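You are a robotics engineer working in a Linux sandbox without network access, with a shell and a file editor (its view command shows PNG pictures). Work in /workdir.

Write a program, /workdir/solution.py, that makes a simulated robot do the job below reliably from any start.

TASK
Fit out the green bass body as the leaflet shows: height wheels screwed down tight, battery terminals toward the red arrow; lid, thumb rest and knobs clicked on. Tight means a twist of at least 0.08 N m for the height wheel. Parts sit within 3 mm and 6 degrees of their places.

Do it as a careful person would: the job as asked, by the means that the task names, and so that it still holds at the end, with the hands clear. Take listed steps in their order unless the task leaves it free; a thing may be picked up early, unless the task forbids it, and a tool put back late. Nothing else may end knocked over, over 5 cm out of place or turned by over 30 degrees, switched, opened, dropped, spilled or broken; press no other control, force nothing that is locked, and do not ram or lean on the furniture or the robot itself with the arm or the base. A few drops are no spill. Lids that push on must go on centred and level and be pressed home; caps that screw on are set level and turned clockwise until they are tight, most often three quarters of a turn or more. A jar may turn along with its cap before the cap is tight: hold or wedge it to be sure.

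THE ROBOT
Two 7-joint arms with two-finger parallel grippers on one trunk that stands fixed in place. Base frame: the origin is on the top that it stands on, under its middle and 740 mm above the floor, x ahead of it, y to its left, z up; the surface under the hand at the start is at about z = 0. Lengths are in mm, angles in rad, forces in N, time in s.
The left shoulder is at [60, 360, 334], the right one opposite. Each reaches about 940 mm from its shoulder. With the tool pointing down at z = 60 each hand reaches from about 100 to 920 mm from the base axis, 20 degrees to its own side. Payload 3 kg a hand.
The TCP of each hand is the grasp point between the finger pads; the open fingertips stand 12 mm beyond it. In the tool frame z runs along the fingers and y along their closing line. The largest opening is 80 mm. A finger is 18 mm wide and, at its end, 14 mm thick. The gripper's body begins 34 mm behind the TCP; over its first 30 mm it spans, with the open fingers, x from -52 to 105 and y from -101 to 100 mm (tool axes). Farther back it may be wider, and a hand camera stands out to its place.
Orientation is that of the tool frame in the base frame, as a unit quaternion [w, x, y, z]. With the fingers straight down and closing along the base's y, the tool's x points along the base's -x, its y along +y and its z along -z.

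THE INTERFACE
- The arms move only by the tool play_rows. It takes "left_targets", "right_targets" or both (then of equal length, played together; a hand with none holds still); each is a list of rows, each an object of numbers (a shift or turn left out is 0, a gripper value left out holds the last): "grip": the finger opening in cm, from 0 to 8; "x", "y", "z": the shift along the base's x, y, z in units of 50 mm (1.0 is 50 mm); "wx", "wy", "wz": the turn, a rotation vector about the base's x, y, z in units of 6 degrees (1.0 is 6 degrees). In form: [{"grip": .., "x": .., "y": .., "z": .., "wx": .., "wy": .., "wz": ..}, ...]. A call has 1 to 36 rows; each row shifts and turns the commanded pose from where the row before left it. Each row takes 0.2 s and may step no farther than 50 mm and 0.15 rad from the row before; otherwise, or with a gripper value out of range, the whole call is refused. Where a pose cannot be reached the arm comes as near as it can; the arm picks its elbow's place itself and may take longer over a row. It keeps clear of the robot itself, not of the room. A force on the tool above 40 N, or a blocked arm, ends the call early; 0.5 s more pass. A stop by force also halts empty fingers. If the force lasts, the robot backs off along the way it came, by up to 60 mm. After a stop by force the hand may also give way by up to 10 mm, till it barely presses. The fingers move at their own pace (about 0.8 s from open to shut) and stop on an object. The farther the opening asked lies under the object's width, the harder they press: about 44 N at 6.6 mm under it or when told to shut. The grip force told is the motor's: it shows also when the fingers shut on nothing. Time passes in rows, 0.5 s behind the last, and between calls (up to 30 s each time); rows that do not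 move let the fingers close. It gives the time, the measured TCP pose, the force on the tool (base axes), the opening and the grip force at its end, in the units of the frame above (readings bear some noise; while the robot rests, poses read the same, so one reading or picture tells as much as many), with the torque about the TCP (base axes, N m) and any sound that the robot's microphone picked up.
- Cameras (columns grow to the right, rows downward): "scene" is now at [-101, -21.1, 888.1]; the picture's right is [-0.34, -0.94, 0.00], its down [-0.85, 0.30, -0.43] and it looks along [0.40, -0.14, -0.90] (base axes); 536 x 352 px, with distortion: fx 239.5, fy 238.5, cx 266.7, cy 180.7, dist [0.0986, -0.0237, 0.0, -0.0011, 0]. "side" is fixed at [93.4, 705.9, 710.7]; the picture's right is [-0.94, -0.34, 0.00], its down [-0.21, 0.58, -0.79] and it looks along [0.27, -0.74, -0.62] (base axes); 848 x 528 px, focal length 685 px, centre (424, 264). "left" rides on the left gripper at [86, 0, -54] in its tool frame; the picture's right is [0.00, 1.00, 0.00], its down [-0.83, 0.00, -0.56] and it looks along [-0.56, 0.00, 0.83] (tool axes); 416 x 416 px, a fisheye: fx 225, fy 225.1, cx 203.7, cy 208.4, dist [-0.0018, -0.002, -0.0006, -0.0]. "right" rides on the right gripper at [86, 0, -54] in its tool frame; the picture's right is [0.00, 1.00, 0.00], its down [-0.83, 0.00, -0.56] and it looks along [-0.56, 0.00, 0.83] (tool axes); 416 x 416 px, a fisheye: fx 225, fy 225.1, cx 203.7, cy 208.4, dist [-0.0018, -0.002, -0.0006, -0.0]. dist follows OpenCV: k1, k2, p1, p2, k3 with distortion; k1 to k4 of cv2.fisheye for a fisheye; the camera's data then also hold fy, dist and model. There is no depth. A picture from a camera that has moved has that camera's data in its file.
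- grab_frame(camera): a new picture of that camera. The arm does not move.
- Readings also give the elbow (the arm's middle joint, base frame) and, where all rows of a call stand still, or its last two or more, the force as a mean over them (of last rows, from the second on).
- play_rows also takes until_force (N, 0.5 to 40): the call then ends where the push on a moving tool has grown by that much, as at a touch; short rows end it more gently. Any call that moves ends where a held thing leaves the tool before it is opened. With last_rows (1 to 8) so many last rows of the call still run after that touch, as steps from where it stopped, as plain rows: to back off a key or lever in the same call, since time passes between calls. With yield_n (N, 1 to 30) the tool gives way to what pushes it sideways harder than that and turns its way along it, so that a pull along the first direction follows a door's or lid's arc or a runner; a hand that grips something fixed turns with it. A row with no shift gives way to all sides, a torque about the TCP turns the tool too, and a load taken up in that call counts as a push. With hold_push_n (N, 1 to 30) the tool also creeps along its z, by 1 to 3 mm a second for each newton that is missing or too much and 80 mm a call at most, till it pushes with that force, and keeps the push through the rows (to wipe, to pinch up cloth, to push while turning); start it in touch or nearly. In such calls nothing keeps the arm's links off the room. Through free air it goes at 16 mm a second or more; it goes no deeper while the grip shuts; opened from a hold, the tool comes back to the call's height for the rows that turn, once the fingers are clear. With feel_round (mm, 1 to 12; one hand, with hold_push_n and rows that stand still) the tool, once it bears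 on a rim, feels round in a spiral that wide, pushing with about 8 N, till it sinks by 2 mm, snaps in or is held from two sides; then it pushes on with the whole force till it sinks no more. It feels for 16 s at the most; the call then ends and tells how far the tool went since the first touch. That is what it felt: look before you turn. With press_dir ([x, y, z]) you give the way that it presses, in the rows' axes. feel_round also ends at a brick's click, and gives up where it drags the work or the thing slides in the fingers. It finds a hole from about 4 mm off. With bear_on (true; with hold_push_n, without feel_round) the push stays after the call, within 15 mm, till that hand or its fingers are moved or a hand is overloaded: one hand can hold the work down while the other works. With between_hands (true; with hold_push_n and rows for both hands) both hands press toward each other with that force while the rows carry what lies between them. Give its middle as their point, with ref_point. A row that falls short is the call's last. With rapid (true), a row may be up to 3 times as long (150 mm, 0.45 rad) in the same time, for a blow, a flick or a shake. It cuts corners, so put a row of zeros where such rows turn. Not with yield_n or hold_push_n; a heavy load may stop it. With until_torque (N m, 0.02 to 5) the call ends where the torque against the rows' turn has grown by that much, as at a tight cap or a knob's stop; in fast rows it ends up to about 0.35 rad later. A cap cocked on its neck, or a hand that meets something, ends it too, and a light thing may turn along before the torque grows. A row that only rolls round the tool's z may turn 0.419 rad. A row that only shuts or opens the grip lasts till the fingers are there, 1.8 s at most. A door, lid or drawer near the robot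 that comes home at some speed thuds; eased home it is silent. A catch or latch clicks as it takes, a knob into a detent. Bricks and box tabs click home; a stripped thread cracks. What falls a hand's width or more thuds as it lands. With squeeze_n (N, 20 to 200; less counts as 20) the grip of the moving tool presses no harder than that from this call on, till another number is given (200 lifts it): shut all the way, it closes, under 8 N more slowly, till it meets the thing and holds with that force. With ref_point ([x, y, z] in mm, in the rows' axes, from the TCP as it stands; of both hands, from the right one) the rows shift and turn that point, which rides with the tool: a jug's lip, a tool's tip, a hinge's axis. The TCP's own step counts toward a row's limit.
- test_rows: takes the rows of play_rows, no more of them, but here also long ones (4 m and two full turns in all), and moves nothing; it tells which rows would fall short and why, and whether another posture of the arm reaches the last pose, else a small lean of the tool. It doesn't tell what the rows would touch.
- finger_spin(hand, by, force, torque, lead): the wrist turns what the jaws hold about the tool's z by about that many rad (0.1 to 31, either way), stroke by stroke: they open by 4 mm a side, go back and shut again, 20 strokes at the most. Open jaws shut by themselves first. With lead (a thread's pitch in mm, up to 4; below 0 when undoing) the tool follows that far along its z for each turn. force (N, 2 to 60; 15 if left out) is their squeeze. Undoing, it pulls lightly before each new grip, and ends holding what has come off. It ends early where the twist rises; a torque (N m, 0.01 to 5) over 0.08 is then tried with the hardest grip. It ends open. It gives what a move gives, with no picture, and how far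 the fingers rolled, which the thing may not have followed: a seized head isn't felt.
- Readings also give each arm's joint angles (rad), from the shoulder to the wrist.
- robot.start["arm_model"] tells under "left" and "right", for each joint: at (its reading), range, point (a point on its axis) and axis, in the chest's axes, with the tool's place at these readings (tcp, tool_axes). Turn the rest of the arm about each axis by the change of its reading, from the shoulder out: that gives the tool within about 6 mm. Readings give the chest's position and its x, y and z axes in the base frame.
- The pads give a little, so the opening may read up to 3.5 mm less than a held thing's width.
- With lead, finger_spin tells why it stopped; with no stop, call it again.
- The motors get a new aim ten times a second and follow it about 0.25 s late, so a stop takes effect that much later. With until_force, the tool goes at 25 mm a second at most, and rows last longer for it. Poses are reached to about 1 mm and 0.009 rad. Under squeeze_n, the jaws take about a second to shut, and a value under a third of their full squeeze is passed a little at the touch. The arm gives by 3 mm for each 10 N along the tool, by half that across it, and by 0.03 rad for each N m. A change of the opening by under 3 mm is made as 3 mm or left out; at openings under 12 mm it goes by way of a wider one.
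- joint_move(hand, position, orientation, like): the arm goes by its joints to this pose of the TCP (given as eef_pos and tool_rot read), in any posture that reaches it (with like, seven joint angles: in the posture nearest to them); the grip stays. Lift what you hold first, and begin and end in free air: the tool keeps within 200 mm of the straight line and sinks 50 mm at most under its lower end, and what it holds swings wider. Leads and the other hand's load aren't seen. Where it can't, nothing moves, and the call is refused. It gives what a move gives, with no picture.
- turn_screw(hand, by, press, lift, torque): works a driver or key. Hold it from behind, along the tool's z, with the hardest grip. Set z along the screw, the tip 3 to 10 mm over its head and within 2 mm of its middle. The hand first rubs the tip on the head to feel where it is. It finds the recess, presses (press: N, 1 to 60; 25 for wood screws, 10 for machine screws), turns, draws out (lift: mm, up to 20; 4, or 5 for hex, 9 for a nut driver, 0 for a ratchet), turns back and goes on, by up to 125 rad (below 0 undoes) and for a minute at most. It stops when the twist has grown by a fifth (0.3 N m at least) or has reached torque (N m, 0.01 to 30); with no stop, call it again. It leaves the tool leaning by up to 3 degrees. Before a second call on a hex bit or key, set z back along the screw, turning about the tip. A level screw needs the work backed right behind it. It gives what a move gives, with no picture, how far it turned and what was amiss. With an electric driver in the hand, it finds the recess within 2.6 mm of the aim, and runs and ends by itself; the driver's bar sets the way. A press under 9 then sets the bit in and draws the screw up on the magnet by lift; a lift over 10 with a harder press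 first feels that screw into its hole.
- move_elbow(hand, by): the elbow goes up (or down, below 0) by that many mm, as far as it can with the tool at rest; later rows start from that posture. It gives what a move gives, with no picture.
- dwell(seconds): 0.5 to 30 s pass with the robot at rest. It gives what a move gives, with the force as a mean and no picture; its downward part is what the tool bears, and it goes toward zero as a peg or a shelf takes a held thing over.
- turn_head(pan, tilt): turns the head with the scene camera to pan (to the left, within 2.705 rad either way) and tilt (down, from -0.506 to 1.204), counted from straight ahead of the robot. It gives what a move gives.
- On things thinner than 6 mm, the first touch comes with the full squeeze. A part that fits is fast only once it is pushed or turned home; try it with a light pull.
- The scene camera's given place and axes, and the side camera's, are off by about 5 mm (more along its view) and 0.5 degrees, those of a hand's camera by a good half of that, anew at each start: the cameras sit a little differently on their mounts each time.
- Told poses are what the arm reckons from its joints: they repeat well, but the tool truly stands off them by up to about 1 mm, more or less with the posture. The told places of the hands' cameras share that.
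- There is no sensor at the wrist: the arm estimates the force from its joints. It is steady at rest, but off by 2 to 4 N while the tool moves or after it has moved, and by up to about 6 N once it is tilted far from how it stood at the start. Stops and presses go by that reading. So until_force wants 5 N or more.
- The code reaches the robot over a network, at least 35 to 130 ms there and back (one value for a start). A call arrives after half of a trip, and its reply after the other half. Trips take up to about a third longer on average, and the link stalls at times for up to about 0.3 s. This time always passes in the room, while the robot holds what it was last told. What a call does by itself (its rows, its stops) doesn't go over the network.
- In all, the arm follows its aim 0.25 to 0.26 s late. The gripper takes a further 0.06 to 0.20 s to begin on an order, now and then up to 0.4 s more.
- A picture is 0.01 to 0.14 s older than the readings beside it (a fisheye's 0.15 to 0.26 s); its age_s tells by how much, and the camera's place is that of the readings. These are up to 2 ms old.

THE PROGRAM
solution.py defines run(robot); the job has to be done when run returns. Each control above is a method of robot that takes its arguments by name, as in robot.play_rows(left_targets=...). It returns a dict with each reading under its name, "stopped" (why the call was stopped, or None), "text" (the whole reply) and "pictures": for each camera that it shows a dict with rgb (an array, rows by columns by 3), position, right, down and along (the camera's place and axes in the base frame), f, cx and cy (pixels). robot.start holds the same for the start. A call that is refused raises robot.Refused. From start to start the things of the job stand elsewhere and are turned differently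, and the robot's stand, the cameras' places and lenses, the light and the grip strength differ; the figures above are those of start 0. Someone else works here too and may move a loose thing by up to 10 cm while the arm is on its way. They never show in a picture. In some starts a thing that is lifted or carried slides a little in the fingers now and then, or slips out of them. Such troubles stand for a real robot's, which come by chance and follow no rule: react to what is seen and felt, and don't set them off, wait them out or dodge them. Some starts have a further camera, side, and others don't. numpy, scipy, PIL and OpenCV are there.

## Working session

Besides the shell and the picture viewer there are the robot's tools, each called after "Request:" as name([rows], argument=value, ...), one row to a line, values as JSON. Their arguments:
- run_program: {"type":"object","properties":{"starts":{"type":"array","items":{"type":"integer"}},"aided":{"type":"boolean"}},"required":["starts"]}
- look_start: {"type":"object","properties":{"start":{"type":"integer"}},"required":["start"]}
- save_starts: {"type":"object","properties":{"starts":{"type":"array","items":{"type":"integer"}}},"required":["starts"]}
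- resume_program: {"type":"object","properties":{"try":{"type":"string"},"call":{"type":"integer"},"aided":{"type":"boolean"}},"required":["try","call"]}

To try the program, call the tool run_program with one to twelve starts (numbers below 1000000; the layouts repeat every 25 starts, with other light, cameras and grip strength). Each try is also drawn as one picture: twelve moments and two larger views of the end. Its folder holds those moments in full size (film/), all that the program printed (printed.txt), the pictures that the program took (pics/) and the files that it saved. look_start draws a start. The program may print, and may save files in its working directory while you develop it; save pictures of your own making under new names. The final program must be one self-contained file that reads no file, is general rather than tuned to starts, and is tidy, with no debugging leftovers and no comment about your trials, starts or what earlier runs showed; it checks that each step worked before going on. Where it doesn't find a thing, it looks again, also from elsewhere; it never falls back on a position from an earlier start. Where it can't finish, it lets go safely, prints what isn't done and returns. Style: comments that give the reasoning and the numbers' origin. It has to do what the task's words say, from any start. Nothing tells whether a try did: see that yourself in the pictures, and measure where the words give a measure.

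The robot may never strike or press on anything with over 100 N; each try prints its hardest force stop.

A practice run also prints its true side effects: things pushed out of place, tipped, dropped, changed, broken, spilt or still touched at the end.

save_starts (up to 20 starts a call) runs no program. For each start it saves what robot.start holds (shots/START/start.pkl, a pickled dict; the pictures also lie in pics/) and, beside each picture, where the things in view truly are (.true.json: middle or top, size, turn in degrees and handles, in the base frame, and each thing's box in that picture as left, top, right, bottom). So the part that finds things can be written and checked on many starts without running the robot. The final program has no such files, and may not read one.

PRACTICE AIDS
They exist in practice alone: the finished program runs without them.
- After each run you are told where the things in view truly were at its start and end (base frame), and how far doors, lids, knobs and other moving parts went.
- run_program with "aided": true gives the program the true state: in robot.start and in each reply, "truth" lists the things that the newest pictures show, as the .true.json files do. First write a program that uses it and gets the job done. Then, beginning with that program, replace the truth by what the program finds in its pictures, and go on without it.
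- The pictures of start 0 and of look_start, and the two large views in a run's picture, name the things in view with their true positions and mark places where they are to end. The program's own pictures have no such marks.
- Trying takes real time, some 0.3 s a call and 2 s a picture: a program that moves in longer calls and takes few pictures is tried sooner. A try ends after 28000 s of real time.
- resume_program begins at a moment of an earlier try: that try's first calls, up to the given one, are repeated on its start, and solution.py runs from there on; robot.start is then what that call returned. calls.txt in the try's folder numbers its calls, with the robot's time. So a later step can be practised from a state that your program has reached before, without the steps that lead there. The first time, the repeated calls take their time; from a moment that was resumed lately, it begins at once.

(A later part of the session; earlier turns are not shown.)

```bash
cd /workdir/dev; cat src/35_find.py src/50_survey.py
```

```text
# ---------------------------------------------------------------- finding things

def find_body(shot):
    """The body's frame to some 5 mm, from its three copper-coloured cavities in the green."""
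    cell = 2.0
    xs, ys = np.arange(60, 640, cell), np.arange(-520, 520, cell)
    top = shot.colours(plane(xs, ys, BODY_TOP)) + 5
    redness = np.clip((top[..., 0] - top[..., 1]) / (top[..., 0] + top[..., 1]), -0.15, 0.25)
    patch = plane(np.arange(-90, 91) * cell, np.arange(-90, 91) * cell, 0)
    best = (-1.0, None)
    for yaw in range(-30, 31, 2):
        p = patch @ turn("z", yaw)
        inside = np.minimum.reduce([box_gap(p, (x - a / 2, y - b / 2, -99), (x + a / 2, y + b / 2, 99))
                                    for x, y, a, b in CAVITIES])
        near = (inside < 24).astype(np.float32)
        pattern = (inside < 0) - np.float32((inside < 0).sum() / near.sum()) * near
        match = cv2.matchTemplate(redness, pattern / np.float32((inside < 0).sum()), cv2.TM_CCORR)
        _, score, _, (j, i) = cv2.minMaxLoc(match)
        if score > best[0]:
            best = (score, lying(xs[i + 90], ys[j + 90], 0, yaw))
    return best


def find_leaflet(shot, body):
    """How far the leaflet stands off the body's middle, from the steps at its two white sides."""
    ys = np.arange(-420.0, 420)
    up = np.linspace(0.05, 0.95, 40)[:, None, None]
    points = LEAFLET_FOOT + up * (LEAFLET_TOP - LEAFLET_FOOT) + ys[:, None] * np.array([0, 1, 0])
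    white = np.log(shot.colours(carry(body, points))[..., 2] + 5)
    step = np.median(white[:, 10:] - white[:, :-10], 0)
    width = int(2 * LEAFLET_HALF)
    both = np.minimum(step[:-width], -step[width:]) + 0.3 * (step[:-width] - step[width:])
    return both.max(), ys[both.argmax() + 5] + LEAFLET_HALF


def fit_leaflet(shots, body, middle):
    """Trues that up with the hands' pictures, on the sides of its face and of the sheet that it stands on."""
    edges = np.array([(LEAFLET_FOOT + part * span + (0, side * LEAFLET_HALF, 1), unit(span), (0, side, 0))
                      for span in (0.4 * (LEAFLET_TOP - LEAFLET_FOOT), np.array([150.0, 0, 0]))
                      for part in np.linspace(0.03, 1, 36) for side in (1, -1)])
    fits = [refine(shots, body @ lying(0, middle + by, 0), lambda eye: edges, (3, 6, 0.1, 1e-4, 1e-4, 1e-4),
                   (4, 3, 2), lambda shot: shot.rgb) for by in range(-16, 17, 4)]
    pose, share = max(fits, key=lambda fit: fit[1])
    return share, (inverse(body) @ pose)[1, 3]


def matches(shots, near, edges, span, yaws, cell, outline=None):
    """Yields the fits of level edges within `span` of the frame `near`: score and pose, the best first.
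    With the corners of a solid for `outline`, its outline in each picture counts too.

    A picture is drawn flat onto the edges' plane, and each edge in it becomes a complex number
    of twice its direction, so that dark on light counts the same as light on dark."""
    level, radius, ahead = edges[0, 0, 2], length(edges[:, 0, :2]).max(), np.array([1, 1j, 0])
    size = cv2.getOptimalDFTSize(int(2 * (span + radius + (0 if outline is None else 15)) / cell) + 6)
    at, spectra = (np.arange(size) - size // 2) * cell, []
    for shot in shots:
        uv = shot.project(carry(near, plane(at, at, level)))
        flat = sample(shot.smooth, uv)
        lines = (((cv2.Sobel(flat, -1, 0, 1) + 1j * cv2.Sobel(flat, -1, 1, 0)) / 8) ** 2).mean(-1)
        # Wood grain changes the brightness by some 2 % a millimetre, the edge of a part by 6 % or more.
        lines *= sample(shot.clear, uv, cv2.INTER_NEAREST) / (np.abs(lines) + (0.03 * cell) ** 2)
        spectra.append(fft.fft2(lines.astype(np.complex64)))
    best, best_yaw = np.full((size, size), -1, np.float32), np.zeros((size, size))
    for yaw in yaws:
        swing, total = np.exp(1j * np.radians(yaw)), 0
        for shot, spectrum in zip(shots, spectra):
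            points, tangents = edges[:, 0], edges[:, 1]
            if outline is not None:
                eye = carry(inverse(near @ lying(0, 0, 0, yaw)), shot.eye)
                points, tangents, _ = np.moveaxis(np.concatenate([edges, silhouette(eye, outline)]), 1, 0)
                rays = (points - eye) / (points - eye)[:, 2:]
                points, tangents = points + rays * (level - points[:, 2:]), unit(tangents - rays * tangents[:, 2:])
            pattern, p = np.zeros((size, size), np.complex64), points @ ahead * swing / cell
            np.add.at(pattern, (np.round(p.real).astype(int), np.round(p.imag).astype(int)), -(tangents @ ahead * swing) ** 2)
            total = total + spectrum * fft.fft2(pattern).conj() / (len(points) * len(shots))
        score = fft.ifft2(total).real
        best_yaw[score > best] = yaw
        best = np.maximum(best, score)
    best[np.hypot(*np.meshgrid(at, at)) > span] = -1
    while True:
        _, score, _, (j, i) = cv2.minMaxLoc(best)
        yield score, near @ lying(at[i], at[j], 0, best_yaw[i, j])
        cv2.circle(best, (j, i), int((0.3 * radius + 4) / cell), -1, -1)


def part_matches(shots, kind, near, span, swing, cell, whole=False):
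    # From one heading to the next, the part's ends move by a cell and a half.
    steps = 0 if kind.round else int(np.ceil(np.radians(swing) * kind.size[:2].max() / (3 * cell)))
    yaws = np.arange(-steps, steps + 1) * swing / max(steps, 1)
    return matches(shots, near, kind.top, span, yaws, cell, kind.corners if whole else None)


def tint(colours):
    """The brightness, redness and blueness of the median of some colours, as logarithms."""
    red, green, blue = np.log(np.median(colours.reshape(-1, 3), 0) + 8)
    return np.array([green, red - green, blue - green])


def top_colours(shot, kind, pose):
    return shot.colours(carry(pose, plane(np.linspace(-0.38, 0.38, 15) * kind.size[0],
                                          np.linspace(-0.33, 0.33, 9) * kind.size[1], kind.shoulder)))


def colour_score(shot, kind, pose, anywhere=False):
    """0 where a part has the colour of its kind, and less the farther it is off.

    The colour is taken against the wood round the part. For a part that may lie `anywhere`, it is taken
    against the wood as this camera has seen it before, which leaves the brightness less certain."""
    if anywhere:
        wood, spread = shot.wood - (0.25, 0, 0), np.hypot(kind.spread, (0.3, 0.02, 0.03))
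    else:
        around = rim(0, 0, 0, kind.size[0] + 24, kind.size[1] + 24, 12)[:, 0]
        wood, spread = tint(shot.colours(carry(pose, around))), kind.spread
    off = length((tint(top_colours(shot, kind, pose)) - wood - kind.colour) / spread)
    return -0.04 * max(off ** 2 - 3, 0)


def hollow_score(shots, kind, pose):
    """Above 0 where a part's groove or bores show dark as they would if it lay this way, below 0 where they don't."""
    if kind.hollow is None:
        return 0.0
    inside, beside, facing = kind.hollow
    # Seen at a slant, only half of a bore is dark.
    contrasts = [np.median(shade(shot, pose, beside)) - np.percentile(shade(shot, pose, inside), 20)
                 for shot in shots if dot(pose[:3, :3] @ facing, unit(shot.eye - pose[:3, 3])) > 0.35]
    return np.clip(np.mean(contrasts) - 0.3, -0.4, 0.5) if contrasts else 0.0


def shade(shot, pose, points):
    return np.log(shot.colours(carry(pose, points)).mean(-1) + 8)


def knurl_score(shot, kind, pose):
    """Above 0 where the knurl of a wheel or knob runs along the axis that it has if it lies this way, else below."""
    if not kind.upright.round:
        return 0.0
    middle, radius = kind.height / 2 * UP, kind.upright.radius
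    eye = carry(inverse(pose), shot.eye) - middle
    out = spin(unit(eye - kind.up * dot(eye, kind.up)), kind.up, np.linspace(-0.8, 0.8, 21)[:, None])
    along = np.linspace(-0.25, 0.2, int(kind.upright.height * 0.6))[:, None] * kind.upright.height * kind.up
    shades = shade(shot, pose, middle + radius * out + along)
    across, lengthwise = (np.mean(np.diff(shades, axis=axis) ** 2) for axis in (0, 1))
    return 0.4 * (across - lengthwise) / (across + lengthwise + 0.002)


def glint_score(shot, kind, pose):
    """Chrome mirrors what is round it, so its outline is faint; but its dome always shows a lamp's glint."""
    if kind.upright is not CHROME_KNOB:
        return 0.0
    blue = top_colours(shot, kind, pose)[..., 2] + 8
    return 0.45 * np.clip(2 * np.log(blue.max() / np.median(blue)) - 0.4, -0.4, 1)


def red_end_ahead(shots, pose):
    """The battery's pose, turned so that its x points to the red band by the terminals."""
    tops = [top_colours(shot, BATTERY, pose) for shot in shots]
    return pose if sum(tint(top[-3:])[1] - tint(top[:3])[1] for top in tops) > 0 else pose @ lying(0, 0, 0, 180)


def shows(shot, room, kind, pose):
    """Whether a picture shows nearly all of a part's top, and from near enough."""
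    points = carry(pose, kind.top[::3, 0])
    clear = (sample(shot.clear, shot.project(points), cv2.INTER_NEAREST) > 0) & room.sight(shot.eye, points, shot.links)
    return clear.mean() > 0.8 and length(shot.eye - pose[:3, 3]) < 370


# Parts score 1.0 to 1.8 from above and 0.7 or more at a slant. The best of all the shadows, knots
# and corners on the table stays under 0.8, and any one bare spot under 0.7.
SURE, LIKELY, DOUBTFUL = 0.95, 0.7, 0.6


def judge(shots, kind, pose, by_colour=True):
    """Fits a supposed part to pictures that show it, and gives a score with the fitted pose.

    The score adds up the share of the edges that lie where they should, how well those of the top
    run along the model's, and the colour. It is a little lower the fewer the pictures are."""
    pose, _ = fit_part(shots, kind, pose, reaches=(4, 3, 2, 2))
    scores = []
    for shot in shots:
        own, share = fit_part([shot], kind, pose, (0.7, 0.7, 0.3, 1e-3, 1e-3, 0.02), (2, 2))
        scores.append(share + next(part_matches([shot], kind, own, 1.5, 0, 1.0))[0] + glint_score(shot, kind, own)
                      + by_colour * colour_score(shot, kind, own))
    return np.mean(scores) - 0.15 / len(shots), red_end_ahead(shots, pose) if kind is BATTERY else pose


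def sightings(shots, room, kind):
    """What may be parts of one kind on the free table: score and thing, the best first."""
    guesses = []
    for shot in shots:
        near = lying(*(shot.eye + shot.aim)[:2] / 2, 0, yaw_of(room.body))
        for score, pose in islice(part_matches([shot], kind, near, 1.1 * shot.eye[2], 90, 1.5), 60):
            if score < 0.25:
                break
            if (room.open_table(pose[:3, 3]) and colour_score(shot, kind, pose) + glint_score(shot, kind, pose) > -0.8
                    and room.things_gap(pose[:3, 3] + UP) > 4):
                guesses.append((score, pose))
    found, tried = [], []
    for _, pose in sorted(guesses, key=lambda guess: -guess[0]):
        if len(tried) < 30 and all(length((pose - other)[:3, 3]) > 3 for other in tried):
            tried.append(pose)
            showing = [shot for shot in shots if shows(shot, room, kind, pose)]
            if showing:
                score, pose = judge(showing, kind, pose)
                found.append((score, Thing(kind, pose)))
    return sorted(found, key=lambda sighting: -sighting[0])


def may_lie_at(room, pose):
    """Whether a loose part can be at this pose: on the body or beside it, and where no other thing is."""
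    beside = beside_body(carry(inverse(room.body), pose[:3, 3]))
    return (beside < 0 if pose[2, 3] > 20 else beside > 0) and room.things_gap(carry(pose, 4 * UP)) > 0


def glimpses(shots, room, kind):
    """The places where a fallen part of one kind may be, the likeliest first."""
    guesses, places = [], []
    for shot, rest, level in product(shots, kind.rests, (0, BODY_TOP + 4)):
        near = lying(*(shot.eye + shot.aim)[:2] / 2, level)
        for score, pose in islice(part_matches([shot], rest, near, 1.1 * (shot.eye[2] - level), 90, 1.5), 40):
            if may_lie_at(room, pose) and shows(shot, room, rest, pose):
                guesses.append((score + colour_score(shot, rest, pose, True) + glint_score(shot, rest, pose), pose[:3, 3]))
    for score, place in sorted(guesses, key=lambda guess: -guess[0]):
        if score > 0.25 and all(length(place - other) > 20 for other in places):
            places.append(place)
    return places


def fallen_fits(shots, room, kind, place, span):
    """Yields the ways that a part may lie near one place, from pictures of it from all sides: score and thing."""
    def colour(rest, pose):
        return np.mean([colour_score(shot, rest, pose, True) for shot in shots])

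    # On the body it may lie in a cavity, or on a fitted part.
    levels = [0, *range(27, 70, 6)] if beside_body(carry(inverse(room.body), place)) < span else [0]
    for rest in kind.rests:
        guesses = [(score + colour(rest, pose), pose) for level in levels
                   for score, pose in islice(part_matches(shots, rest, lying(*place[:2], level), span, 90,
                                                          1 + rest.size[0] / 200, whole=True), 4) if may_lie_at(room, pose)]
        # The outline leaves open which way its top points, and that of a small part is all but square.
        swings = range(0, 180 if rest.up[2] else 360, 180 if rest.round or rest.size[0] > 30 else 90)
        for _, guess in sorted(guesses, key=lambda guess: -guess[0])[:2]:
            footprint = Thing(rest, guess).footprint()
            on_table = room.open_table(footprint).all() and room.things_gap(footprint).min() > 1
            for swing, aslant in product(swings, (False,) if on_table else (False, True)):
                tilt = 0.1 if aslant else 1e-3
                pose, _ = fit_part(shots, rest, guess @ lying(0, 0, 0, swing), (3, 3, 1e-3 if on_table else 3, tilt, tilt, 0.15))
                score, pose = judge(shots, rest, pose, by_colour=False)
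                note("fit", kind.name, rest.up, pose[:3, 3], yaw_of(pose), np.degrees(np.arccos(min(pose[2, 2], 1))), score, colour(rest, pose), hollow_score(shots, rest, pose))
                score += hollow_score(shots, rest, pose) + np.mean([knurl_score(shot, rest, pose) for shot in shots])
                thing = Thing(rest, pose)
                thing.fell = rest is not kind or not on_table
                # A tilt lets any model fit a little better, so it has to be earned.
                yield score + colour(rest, pose) - 0.15 * aslant, thing


def shows_seated(shot, kind, pose, play):
    """Whether a picture shows a part's top where it is at this pose, to `play` mm and 6 degrees."""
    found, share = refine([shot], pose, lambda eye: kind.top, (3, 3, 0.2, 1e-3, 1e-3, 1e-3 if kind.round else 0.1),
                          (6, 4, 3, 2, 2), lambda shot: shot.rgb)
    note("SEATED", kind.name, (inverse(pose) @ found)[:3, 3], yaw_of(inverse(pose) @ found), share, colour_score(shot, kind, found, True))
    return alike(pose, found, play, 6) and share + colour_score(shot, kind, found, True) > 0.35


# ---------------------------------------------------------------- looking over the bench

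class Survey:
    """Finds out where everything is, and keeps the room's list of things up to date."""

    def __init__(self, arms, room):
        self.arms, self.room = arms, room
        self.body = {}  # the body's frame as each arm reckons it; the two differ by up to 3 mm

    def missing(self, kind):
        return kind.count - sum(thing.kind.upright is kind for thing in self.room.things)

    def begin(self):
        leaflet = self.find_bench()
        shots = []
        for hand in HANDS:
            self.calibrate(hand)
            cells = self.table_cells()
            side = self.look_over(hand, cells, 240)
            self.arms.wood[hand] = tint(np.vstack([shot.colours(cells[in_view(carry(inverse(shot.pose), cells))]) for shot in side]))
            shots += side
        share, middle = fit_leaflet(shots, self.room.body, leaflet)
        if share > 0.35:
            self.room.leaflet = middle + np.array([-1, 1]) * (LEAFLET_HALF + 1)
        self.search(self.take_stock(shots), 0)

    def find_bench(self):
        """Finds the body and the leaflet with the head's camera."""
        arms, best = self.arms, (-1.0, None)
        for pan in (0.0, -0.35, 0.35):
            arms.call("turn_head", pan=pan, tilt=1.1)
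            best = max(best, find_body(arms.look("scene")), key=lambda found: found[0])
            if best[0] > 0.15:
                break
        if best[0] < 0.08:
            raise Trouble("the bass body is not to be seen")
        self.room.body = best[1]
        for hand in HANDS:
            arms.park(hand)
        shot = arms.look("scene")
        self.room.body = max(best, find_body(shot), key=lambda found: found[0])[1]
        score, middle = find_leaflet(shot, self.room.body)
        if score > 0.4:
            self.room.leaflet = middle + np.array([-1, 1]) * (LEAFLET_HALF + 15)
        return middle

    def calibrate(self, hand):
        """Looks at the body from four sides and from higher up; that tells the camera's mount."""
        arms, room = self.arms, self.room
        arms.park(OTHER[hand])
        way = 1 if hand == "right" else -1
        for swing in (0, 25, -25):
            shots = []
            for side, height in ((40, 230), (-90, 135), (0, 135), (90, 135), (170, 135)):
                middle = carry(room.body, (-10, 60, 0))
                out = middle - SHOULDER[hand]
                yaw = np.degrees(np.arctan2(out[1], out[0])) + way * side + swing
                try:
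                    arms.reach(hand, [tool_at(middle + turn("z", yaw) @ [45, 0, height], yaw)])
                except NoWay:
                    continue
                shots.append(arms.look(hand))
            if len(shots) < 3:
                continue
            # The head's camera may be 20 mm off, which is more than the edge fit takes up.
            guess = max((next(matches([shot], room.body, BODY_RIMS, 40, range(-8, 9), 1.5)) for shot in shots),
                        key=lambda found: found[0])[1]
            body, mount, share = calibrate(shots, guess)
            if share > 0.55:
                room.body, self.body[hand], arms.mount[hand] = body, body, mount
                return
        raise Trouble(f"the {hand} camera can't make out the body's edges")

    def table_cells(self, and_body=False):
        """Points over the bare table, and over the body and its mat if wanted."""
        cells = plane(np.arange(-335, 361, 25.0), np.arange(-600, 616, 25.0), 8).reshape(-1, 3)
        inner = and_body & (np.abs(cells[:, :2]) <= MAT).all(1)
        cells[beside_body(cells) < 0, 2] += BODY_TOP
        cells = carry(self.room.body, cells)
        return cells[(self.room.open_table(cells) | inner) & (cells[:, 0] > -10)]

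    def spare(self, tool):
        """How far the open hand at a pose is from all that is fixed."""
        room, shell = self.room, carry(tool, HAND_OPEN[:, :3])
        return (np.minimum.reduce([room.furniture_gap(shell), room.stand_gap(shell), room.fittings_gap(shell)]) - HAND_OPEN[:, 3]).min()

    def views(self, hand, cells, height):
        """Poses and postures for a few pictures that show all these cells, as far as they can be seen."""
        arms, room, spacing = self.arms, self.room, 0.3 * height
        aims = np.unique(np.round(cells / spacing) * spacing * [1, 1, 0], axis=0)
        tools = []
        for yaw, lean in product(range(0, 360, 30), (-15, 10)):
            camera = tool_at((0, 0, 0), yaw, lean) @ MOUNT
            ray = camera[:3, :3] @ FREE_VIEW
            tools += [tool_at(aim + ray * height / ray[2] - camera[:3, 3], yaw, lean) for aim in aims]
        seen = np.array([carry(inverse(tool @ MOUNT), cells) for tool in tools])
        shown = in_view(seen) & (length(seen) < 1.35 * height)
        views, unseen, checked = [], np.ones(len(cells), bool), {}
        # Always the view that adds most; whether the arm can take it is worked out only then.
        while True:
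            gain = (shown & unseen).sum(1)
            k = gain.argmax()
            if gain[k] <= len(cells) // 200:
                return views
            if k in checked:
                unseen &= ~shown[k]
                views.append((tools[k], checked[k]))
                continue
            cost, checked[k] = arms.posture(hand, [tools[k]]) if self.spare(tools[k]) > 20 else (np.inf, None)
            shown[k] &= cost < 2
            if shown[k].any():
                shown[k, shown[k]] = room.sight(carry(tools[k], MOUNT[:3, 3]), cells[shown[k]], arms.links(hand, checked[k]))

    def look_over(self, hand, cells, height):
        """Pictures of those of the cells that lie on this hand's side."""
        cells = cells[(cells[:, 1] > 0) == (hand == "left")]
        if not len(cells):
            return []
        self.arms.park(OTHER[hand])
        return self.take_views(hand, self.views(hand, cells, height))

    def look_with_both(self, cells, height):
        """Pictures of these cells; the hand that is out already goes first."""
        hands = sorted(HANDS, key=lambda hand: np.abs(self.arms.joints(hand) - PARKED[hand])[:6].max() < 0.1)
        return [shot for hand in hands for shot in self.look_over(hand, cells, height)]

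    def take_views(self, hand, views):
        arms, shots = self.arms, []
        while views:
            nearest = np.argmin([np.abs(joints - arms.joints(hand)).max() for _, joints in views])
            try:
                arms.travel(hand, *views.pop(nearest))
            except NoWay:
                continue
            shots.append(arms.look(hand))
        return shots

    def take_stock(self, shots):
        """Strikes out the loose things that these pictures don't bear out, and adds the missing ones
        that they show. Gives the places where a missing one only might be."""
        room, doubts = self.room, []
        for thing in [thing for thing in room.things if thing.seat is None and not thing.fell]:
            showing = [shot for shot in shots if shows(shot, room, thing.kind, thing.pose)]
            if showing and judge(showing, thing.kind, thing.pose)[0] < LIKELY:
                room.things.remove(thing)
        # Big parts first, since an end or a corner of one may pass for a small part.
        for kind in sorted(KINDS, key=lambda kind: -kind.size[0]):
            for score, thing in sightings(shots, room, kind) if self.missing(kind) else ():
                if self.missing(kind) and room.things_gap(thing.footprint()).min() > -1:
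                    if score > SURE:
                        room.things.append(thing)
                    elif score > DOUBTFUL:
                        doubts.append(thing.place)
        return doubts

    def search(self, places, radius):
        """Looks for what is missing: round these places, then at doubtful spots, then everywhere."""
        cells = self.table_cells()
        for height in (200, 160, 230, 160, 170):
            if not any(self.missing(kind) for kind in KINDS):
                return
            if height in (230, 170):
                wanted = cells
            elif len(places):
                wanted = cells[cdist(cells[:, :2], np.array(places)[:, :2]).min(1) < radius + 25]
            else:
                continue
            places, radius = self.take_stock(self.look_with_both(wanted, height))[:6], 0

    # -- parts that have fallen

    def views_round(self, hand, place):
        """Up to four views from different sides that show the flanks of a part at this place as well as its top."""
        arms, room, options, views = self.arms, self.room, [], []
        low = OVER_BODY if beside_body(carry(inverse(room.body), place)) < 60 else 75
        for yaw in range(0, 360, 30):
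            for extra, (ahead, height) in enumerate(((10, low), (45, low + 10), (0, low + 50), (-20, low + 90))):
                tool = tool_at(place * [1, 1, 0] + turn("z", yaw) @ [ahead, 0, height], yaw)
                cost, joints = arms.posture(hand, [tool]) if self.spare(tool) > 10 else (np.inf, None)
                if cost < 3 and room.sight(carry(tool, MOUNT[:3, 3]), place[None] + 8 * UP, arms.links(hand, joints))[0]:
                    options.append((cost + extra, yaw, tool, joints))
                    break
        for _, yaw, tool, joints in sorted(options, key=lambda option: option[0]):
            if all(abs(wrap(yaw - yaw_of(other))) > 75 for other, _ in views):
                views.append((tool, joints))
        return views

    def inspect(self, kind, place, span):
        """Looks at one place from all sides. Gives the part of this kind that lies within `span` of it, or None."""
        views = {hand: self.views_round(hand, place) for hand in HANDS}
        for hand in sorted(HANDS, key=lambda hand: (len(views[hand]) < 3, length(SHOULDER[hand] - place))):
            self.arms.park(OTHER[hand])
            if self.arms.opening(hand) < 78:
                self.arms.grip(hand, 80)
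            shots = self.take_views(hand, views[hand])
            if shots:
                score, thing = max(fallen_fits(shots, self.room, kind, place, span), key=lambda fit: fit[0], default=(0, None))
                note("INSPECT", kind.name, place, len(shots), score, thing and (thing.kind.up, thing.place, yaw_of(thing.pose)))
                return thing if score > LIKELY else None
        return None

    def find_fallen(self, kind, place):
        """Looks for a part that may lie any way up, and on the body too, ever farther from where it fell."""
        cells, tried = self.table_cells(and_body=True), [place]
        thing = self.inspect(kind, place, 40)
        for radius, height in ((110, 190), (260, 220), (2000, 230), (2000, 170)):
            if thing is None:
                shots = self.look_with_both(cells[length((cells - place)[:, :2]) < radius], height)
                spots = [spot for spot in glimpses(shots, self.room, kind) if length(spot - np.array(tried)).min() > 10][:3]
                tried += spots
                thing = next(filter(None, (self.inspect(kind, spot, 25) for spot in spots)), None)
        return thing
```

```bash
cd /workdir/dev; cat src/15_parts.py src/20_room.py; cat /tmp/xb.py
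```

```text
# ---------------------------------------------------------------- the parts and their seats

def rim(x, y, z, a, b, r, step=2.0):
    """Samples round a level a by b rectangle with corner radius r: point, tangent, outward normal."""
    half, samples = np.array([a / 2 - r, b / 2 - r, 0]), []
    for quarter, corner in enumerate(((1, 1, 0), (-1, 1, 0), (-1, -1, 0), (1, -1, 0))):
        count = int(round(2.4 * r / step))
        for part in (np.arange(count) + 0.5) / max(count, 1):
            normal = turn("z", 90 * (quarter + part))[:, 0]
            samples.append((half * corner + r * normal, np.cross(UP, normal), normal))
        normal, side = turn("z", 90 * (quarter + 1))[:, 0], 2 * half[quarter % 2]
        count = int(round(side / step))
        for part in (np.arange(count) + 0.5) / max(count, 1) - 0.5:
            tangent = np.cross(UP, normal)
            samples.append((normal * [a / 2, b / 2, 0] + part * side * tangent, tangent, normal))
    samples = np.array(samples)
    samples[:, 0] += (x, y, z)
    return samples


def solid(a, b, r, levels, x=0.0, y=0.0):
    """The corners of a convex solid: a rounded rectangle, drawn in by `inset` at each height."""
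    steps = np.radians(np.linspace(0, 90, 7 if r > 2.5 else 3))
    corners = []
    for z, inset in levels:
        radius = max(r - inset, 0.05)
        for sx, sy in ((1, 1), (-1, 1), (-1, -1), (1, -1)):
            corners += [(x + sx * (a / 2 - inset - radius + radius * np.cos(t)),
                         y + sy * (b / 2 - inset - radius + radius * np.sin(t)), z) for t in steps]
    return np.array(corners)


class Kind:
    """A sort of part. Its frame lies under its middle, with y along the line that the jaws close on.

    `levels` shape its solid and `marks` are the rims on its top. `colour` is the log ratio of its
    top to the wood round it (brightness, red to green, blue to green) and `spread` how far that
    varies with the light. `grip` is the TCP's height over its underside, chosen so that the
    fingertips stay clear of the table and, at its seat, of what lies beside it."""

    def __init__(self, name, count, size, radius, levels, marks, colour, spread, grip):
        self.name, self.count, self.size, self.radius = name, count, np.array(size, float), radius
        self.colour, self.spread, self.grip = np.array(colour), np.array(spread), grip
        self.height = self.size[2]
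        self.round = 2 * radius >= size[0]
        self.corners = solid(size[0], size[1], radius, levels)
        self.marks = np.concatenate([np.zeros((0, 3, 3))] + [rim(*mark) for mark in marks])
        self.shoulder = max(z for z, inset in levels if inset == 0)
        self.brim = rim(0, 0, self.shoulder, size[0], size[1], radius)
        self.top = np.concatenate([self.brim, self.marks])
        # The other ways that the part may lie after a fall are kinds of their own, its `rests`.
        self.upright, self.up, self.rests, self.hollow = self, UP, [self], None

    def add_rests(self, turns, hollow=None):
        """Adds the ways that the part lies after these turns. A `hollow` that shows dark tells them apart:
        it is given by points in it, points beside it, and the way that it faces."""
        self.hollow = hollow and [np.array(part, float) for part in hollow]
        for axis, degrees in turns:
            rest, axes, on_head = copy(self), turn(axis, degrees).round(), degrees == 180
            rest.size, rest.up, rest.round = np.abs(axes) @ self.size, axes[:, 2], self.round and on_head
            a, b, rest.height = rest.size
            move = frame(rest.height / 2 * UP, axes) @ frame(-self.height / 2 * UP)
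            rest.corners, rest.radius = carry(move, self.corners), self.radius if on_head else 0.5
            rest.shoulder = rest.height / 2 if self.round and not on_head else rest.height
            rest.top = rest.brim = rim(0, 0, rest.shoulder, a, b, rest.radius)
            rest.marks, rest.grip, rest.spread = self.marks[:0], 16, 1.4 * self.spread
            rest.hollow = hollow and [carry(move, hollow[0]), carry(move, hollow[1]), axes @ hollow[2]]
            self.rests.append(rest)


def bores(xs, inner, outer):
    """Holes in a part's underside, as a hollow: discs of points with the one radius, rings with the other."""
    ring = rim(0, 0, 0, 2, 2, 1, 1)[:, 0]
    return *(np.vstack([radius * ring + (x, 0, 0) for x in xs for radius in radii]) for radii in ((inner / 2, inner), [outer])), -UP


# Sizes and colours were measured with the hand cameras.
POCKETS = (-28.5, -9.5, 9.5, 28.5)
PAD = Kind("pad", 2, (82, 32, 11), 1.5, ((0, 0), (10.5, 0), (11, 0.5)), (),
           (0.44, -0.11, 0), (0.12, 0.03, 0.05), 16)
PICKUP = Kind("pickup", 2, (88.2, 37.7, 20), 4.5, ((0, 0), (19, 0), (19.5, 0.5)),
              [(x, y, 20, 7.5, 7.5, 3.75) for x in POCKETS for y in (-8, 8)],
              (-0.95, -0.11, 0.24), (0.45, 0.05, 0.09), 23)
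WHEEL = Kind("height wheel", 2, (22.4, 22.4, 8), 11.2, ((0, 0), (7.5, 0), (8, 0.5)), [(0, 0, 8, 6.5, 6.5, 3.25)],
             (0.33, -0.12, 0.22), (0.28, 0.045, 0.07), 13.5)
BRIDGE = Kind("bridge", 1, (112, 26, 11), 6.5, ((0, 0), (10.5, 0), (11, 0.5)),
              [(x, 0, 11, 6.6, 6.6, 3.3) for x in (-46, 46)] + [(x, 0, 11, 13.8, 16.8, 0.5) for x in POCKETS],
              (0.12, -0.1, 0.19), (0.33, 0.05, 0.08), 15)
SADDLE = Kind("saddle", 4, (13, 15.7, 15), 0.5, ((0, 0), (14.5, 0), (15, 0.5)), [(0, 0, 15, 1.9, 15, 0.1)],
              (0.14, 0.03, -0.35), (0.33, 0.09, 0.19), 19.5)
THUMB_REST = Kind("thumb rest", 1, (64, 15, 15.5), 4, ((0, 0), (15, 0), (15.5, 0.4)), (),
                  (-0.88, 0.28, 0.07), (0.27, 0.12, 0.11), 15)
TAILPIECE = Kind("tailpiece", 1, (98.4, 19, 14), 8, ((0, 0), (12.8, 0), (14, 1.2)),
                 [(x, 0, 14, 8.5, 8.5, 4.25) for x in (-39, 39)], (0.16, 0.06, -0.45), (0.32, 0.08, 0.17), 15.5)
BATTERY = Kind("battery", 1, (45, 26, 17), 2, ((0, 0), (15.5, 0), (17, 0.7)), (),
               (-0.17, -0.55, -0.03), (0.2, 0.27, 0.11), 20.5)
LID = Kind("lid", 1, (66, 38, 14), 1.3, ((0, 1), (1.5, 0), (3, 0), (3.5, 0.5)), (), (-1.3, -0.14, 0.3), (0.35, 0.04, 0.07), 17)
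KNOB = (2, (19.4, 19.4, 18), 9.7, ((0, 0), (15, 0), (17, 3), (18, 7)), [(0, 0, 15, 19.4, 19.4, 9.7)])
BLACK_KNOB = Kind("black knob", *KNOB, (-1.65, -0.09, 0.25), (0.33, 0.065, 0.11), 15.5)
CHROME_KNOB = Kind("chrome knob", *KNOB, (0.2, -0.07, 0.1), (0.17, 0.035, 0.05), 15.5)
KINDS = (PAD, PICKUP, WHEEL, BRIDGE, SADDLE, THUMB_REST, TAILPIECE, BATTERY, LID, BLACK_KNOB, CHROME_KNOB)

# The flat, long parts come to rest as they were. Wheel and battery are the same on both faces.
SADDLE.add_rests((("y", 90), ("x", 90), ("y", 180)), ([(0, y, 15) for y in range(-5, 6)],
                                                      [(x, y, 15) for x in (-3.5, 3.5) for y in range(-5, 6)], UP))
THUMB_REST.add_rests((("x", 90), ("x", 180)), bores((-20, 20), 1.2, 4.5))
BLACK_KNOB.add_rests((("y", 90), ("y", 180)), bores([0], 2.2, 6))
CHROME_KNOB.add_rests((("y", 90), ("y", 180)), bores([0], 2.2, 6))
WHEEL.add_rests([("y", 90)], bores([0], 2.2, 7))
BATTERY.add_rests([("x", 90)])


class Thing:
    """One part and where it is. While it is held, `in_hand` is its frame in the tool's; once it is
    fitted, `seat` is its frame in the body's."""

    def __init__(self, kind, pose):
        self.kind, self.pose, self.in_hand, self.seat = kind, pose, None, None
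        self.moves = 0  # how often it has been set down
        self.fell = False  # whether it has yet to be seen upright on the table since a fall

    @property
    def place(self):
        return self.pose[:3, 3]

    @property
    def on_body(self):
        return self.place[2] > 20

    def gap(self, points):
        a, b, height = self.kind.size
        p, r = carry(inverse(self.pose), points), self.kind.radius
        beside = corner_gap(np.abs(p[..., 0]) - a / 2 + r, np.abs(p[..., 1]) - b / 2 + r) - r
        return corner_gap(beside, p[..., 2] - height)

    def footprint(self):
        a, b, _ = self.kind.size
        return carry(self.pose, np.vstack([rim(0, 0, 2, a, b, self.kind.radius, 4)[:, 0], (0, 0, 2)]))

    def spheres(self):
        a, b, _ = self.kind.size
        floor = [(x, y, 3) for x in np.linspace(3 - a / 2, a / 2 - 3, int(a / 12) + 2) for y in (3 - b / 2, b / 2 - 3)]
        return np.c_[carry(self.in_hand, floor), np.full(len(floor), 3.0)]


# The bass body, measured with the hand cameras. Its frame has the origin on the table under the
# middle between the pickup cavities, x toward the leaflet and y toward the tail.
# Cavities: x, y and size. Pins: x, y, diameter and height.
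BODY_TOP = 45.0
BODY_OUTLINE = ((-153, 95), (-146, 140), (-123, 180), (-85, 207), (-30, 214), (30, 214), (85, 207), (123, 180),
                (146, 140), (153, 95), (143, 45), (117, -10), (116, -45), (134, -110), (133, -180), (110, -228),
                (80, -228), (30, -186), (-95, -188), (-120, -175), (-128, -130), (-114, -45), (-117, -10), (-143, 45))
CAVITIES = ((0, 51, 90.0, 39.1), (0, -51, 90.0, 39.1), (104.1, 104, 28.2, 56.5))
NECK_POCKET = (0, -146.1, 60.6, 70.3)
POSTS = ((46, 121.1, 6, 22), (-46, 121.1, 6, 22))
STUDS = ((39, 177.3, 7.5, 15), (-39, 177.3, 7.5, 15))
THUMB_PINS = ((78, 19, 4.3, 8), (78, -21, 4.3, 8))
SHAFTS = ((-98, 157, 5.8, 12.7), (-120, 114, 5.8, 12.7), (-116, 67, 5.8, 12.7), (-95, 24, 5.8, 12.7))
PINS = POSTS + STUDS + THUMB_PINS + SHAFTS


# ---------------------------------------------------------------- the room

# The body is fixed to the bench, so the walls and the leaflet are measured in its frame too.
BACK_WALL, RIGHT_WALL, LEFT_EDGE, FRONT_EDGE = 375.0, -628.0, 625.0, -440.0
MAT = (163.0, 241.0)
LEAFLET_FOOT, LEAFLET_TOP, LEAFLET_HALF = np.array([175.0, 0, 0]), np.array([322.0, 0, 267]), 208.0
TIP = 12.0  # the fingertips stand this far beyond the TCP
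OVER_BODY = 122.0  # the TCP's height where a held part clears all that stands on the body

# Spheres (x, y, z, radius in the tool frame) over the gripper's body, its plug, camera and wrist.
PALM = np.array([(x, y, z, 11) for x in (-10, 10) for y in np.linspace(-91, 91, 11) for z in (-45, -90)]
                + [(x, y, -67, 11) for x in (-10, 10) for y in (-91, 91)]
                + [(-49, y, z, 5) for y in (-14, 0, 14) for z in (-49, -64, -78)]
                + [(93, 0, -66, 21), (62, 0, -80, 9), (0, 0, -135, 46), (0, 0, -170, 46)]
                + [(0, y, -130, 24) for y in (-78, -50, 50, 78)])


def hand_spheres(opening):
    """The palm and the fingers, which are 18 mm wide, 14 mm thick at the end and thicker from 16 mm up."""
    section = ((3, 9), (11, 9), (3, -3), (11, -3), (17, -13), (23, -24))
    return np.vstack([PALM, [(x, side * (opening / 2 + y), z, 3)
                             for side in (1, -1) for x in (-6, 0, 6) for y, z in section]])


HAND_OPEN = hand_spheres(80)


def rod_gap(points, start, end, radius):
    start, span = np.asarray(start, float), np.subtract(end, start)
    along = np.clip(dot(points - start, span) / dot(span, span), 0, 1)
    return length(points - start - along[..., None] * span) - radius


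def pin_gap(points, x, y, diameter, height):
    """The distance from one of the body's pins, for points in the body's frame."""
    return corner_gap(length(points[..., :2] - (x, y)) - diameter / 2, points[..., 2] - BODY_TOP - height)


def outline_distances(reach=600):
    """A map of the distance from the body's outline, a cell to the millimetre; below 0 inside."""
    inside = np.zeros((2 * reach + 1,) * 2, np.uint8)
    cv2.fillPoly(inside, [np.array(BODY_OUTLINE, np.int32)[:, ::-1] + reach], 1)
    return cv2.distanceTransform(1 - inside, cv2.DIST_L2, 0) - cv2.distanceTransform(inside, cv2.DIST_L2, 0)


BESIDE_BODY = outline_distances()


def beside_body(points):
    """The level distance from the body's outline, for points in the body's frame."""
    reach = len(BESIDE_BODY) // 2
    cells = np.clip(np.round(points[..., :2]).astype(int), -reach, reach) + reach
    return BESIDE_BODY[cells[..., 0], cells[..., 1]]


class Room:
    """What the arms have to keep clear of. Each `gap` is a distance, and below 0 inside."""

    def __init__(self):
        self.body = None
        self.leaflet = np.array([-1, 1]) * (LEAFLET_HALF + 60)  # its two sides; till it is seen, all it may take up
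        self.things = []

    def furniture_gap(self, points):
        """The distance from the walls, the leaflet, the bass body and the next bench's clutter."""
        p = carry(inverse(self.body), points)
        x, y, z = np.moveaxis(p, -1, 0)
        slope = unit(LEAFLET_TOP - LEAFLET_FOOT)
        face = np.maximum(z * slope[0] - (x - LEAFLET_FOOT[0]) * slope[2], z - LEAFLET_TOP[2])
        leaflet = corner_gap(face, np.maximum(self.leaflet[0] - y, y - self.leaflet[1]))
        return np.minimum.reduce([BACK_WALL - x, y - RIGHT_WALL, leaflet, corner_gap(beside_body(p), z - BODY_TOP),
                                  box_gap(p, (-900, 740, -50), (900, 2000, 160))])

    def fittings_gap(self, points):
        """The distance from all the space that the body's pins and fitted parts may take up."""
        return box_gap(carry(inverse(self.body), points), (-133, -73, 0), (124, 190, BODY_TOP + 29))

    @staticmethod
    def stand_gap(points):
        """The distance from the robot's fixed parts: the camera post and the arms' bases with their plates."""
        p = np.array(points, float)
        p[..., 1] = np.abs(p[..., 1])
        return np.minimum.reduce([corner_gap(length(p[..., :2]) - 53, p[..., 2] - 45), rod_gap(p, (0, 0, 0), (0, 0, 60), 42),
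                                  box_gap(p, (-130, -25, 82), (73, 25, 113)),
                                  rod_gap(p, (-8, 0, 110), (-100, 0, 888), 28),
                                  rod_gap(p, (60, 360, -50), (60, 360, 90), 82),
                                  rod_gap(p, (60, 360, 90), (60, 360, 334), 58),
                                  box_gap(p, (-95, 265, -50), (80, 455, 22)),
                                  box_gap(p, (-90, 285, -50), (50, 435, 100))])

    def things_gap(self, points, but=()):
        """The distance from the parts and from the body's pins."""
        flat = points.reshape(-1, 3)
        low, high = flat.min(0) - 100, flat.max(0) + 100
        gaps = [np.full(points.shape[:-1], 100.0)]
        gaps += [thing.gap(points) for thing in self.things if thing not in but and thing.in_hand is None
                 and box_gap(thing.place, low, high) < 0]
        pins = [pin for pin in PINS if box_gap(carry(self.body, (*pin[:2], BODY_TOP)), low, high) < 0]
        if pins:
            on_body = carry(inverse(self.body), points)
            gaps += [pin_gap(on_body, *pin) for pin in pins]
        return np.minimum.reduce(gaps)

    def sight(self, eye, points, spheres):
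        """Whether neither furniture nor the robot's stand nor these spheres hide points from the eye."""
        rays = eye - points
        stations = points[..., None, :] + np.linspace(0.02, 0.8, 16)[:, None] * rays[..., None, :]
        free = np.minimum(self.furniture_gap(stations), self.stand_gap(stations)).min(-1) > 0
        for centre, radius in zip(*spheres):
            along = np.clip(dot(centre - points, rays) / dot(rays, rays), 0, 1)
            free &= length(points + along[..., None] * rays - centre) > radius + 8
        return free

    def open_table(self, points):
        """Whether points lie over bare table: off the mat, the leaflet, the robot and the edges."""
        x, y, _ = np.moveaxis(carry(inverse(self.body), points), -1, 0)
        return ((x < BACK_WALL - 6) & (x > FRONT_EDGE) & (y > RIGHT_WALL + 6) & (y < LEFT_EDGE - 8)
                & ((np.abs(x) > MAT[0]) | (np.abs(y) > MAT[1])) & (self.stand_gap(points * [1, 1, 0]) > 6)
                & ((x < MAT[0]) | (y < self.leaflet[0]) | (y > self.leaflet[1])))

def _experiment(robot):
    rng = np.random.default_rng(int(abs(robot.start['left_eef_pos'][0] * 100 + robot.start['right_eef_pos'][1] * 7)))
    job = Job(robot); arms = job.arms; job.survey.begin()
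    state = dict(where=None, seen=set())
    put, hop, slide = job.put, arms.hop, arms.slide
    def drop(hand, sideways):
        where, state['where'] = state['where'], None
        thing, arms.load[hand] = arms.load[hand], None
        note('DROP', thing.kind.name, where, carry(inverse(job.room.body), arms.tool(hand)[:3, 3]).round())
        by = turn('z', rng.uniform(0, 360)) @ [sideways, 0, 0]
        slide(hand, shifted(arms.aim[hand], by), step=sideways / 4 + 0.1, grip=arms.held_at[hand] + 12, pressing=True)
        arms.shift(hand, 25 * UP if where == 'down' else 0 * UP); arms.grip(hand, 0); arms.load[hand] = thing
        raise Trouble(f"the {thing.kind.name} slipped out (dev)")
    def put2(thing, seat):
        if seat not in state['seen']:
            state['seen'].add(seat)
            state['where'] = rng.choice(['travel', 'over', 'down', None], p=[0.25, 0.2, 0.15, 0.4])
        try: return put(thing, seat)
        finally: state['where'] = None
    def hop2(hand, tool, like):
        if arms.load[hand] is not None and state['where'] == 'travel' and (rng.random() < 0.5 or tool[2, 3] > 120):
            mid = arms.joints(hand) + rng.uniform(0.2, 0.9) * (like - arms.joints(hand))
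            hop(hand, arm_shape(hand, mid)[0][0], mid); drop(hand, 30)
        hop(hand, tool, like)
    def slide2(hand, *goals, **k):
        if arms.load[hand] is not None and state['where'] == 'over': drop(hand, 15)
        if arms.load[hand] is not None and state['where'] == 'down':
            slide(hand, goals[0], shifted(goals[1], rng.uniform(0, 1) * (goals[0] - goals[1])[:3, 3]), **k); drop(hand, 0)
        slide(hand, *goals, **k)
    job.put, arms.hop, arms.slide = put2, hop2, slide2
    fails = 0
    while job.todo and fails < 2:
        seat = job.todo[0]
        try: job.fit(seat)
        except Hopeless as why:
            print('HOPELESS', why); fails += 1; job.lost = []
            job.stand_back()
            job.todo = [s for s in job.todo if s is not seat and not (seat.kind in (WHEEL, BRIDGE) and s.kind in (BRIDGE, SADDLE))]
    job.stand_back()
```

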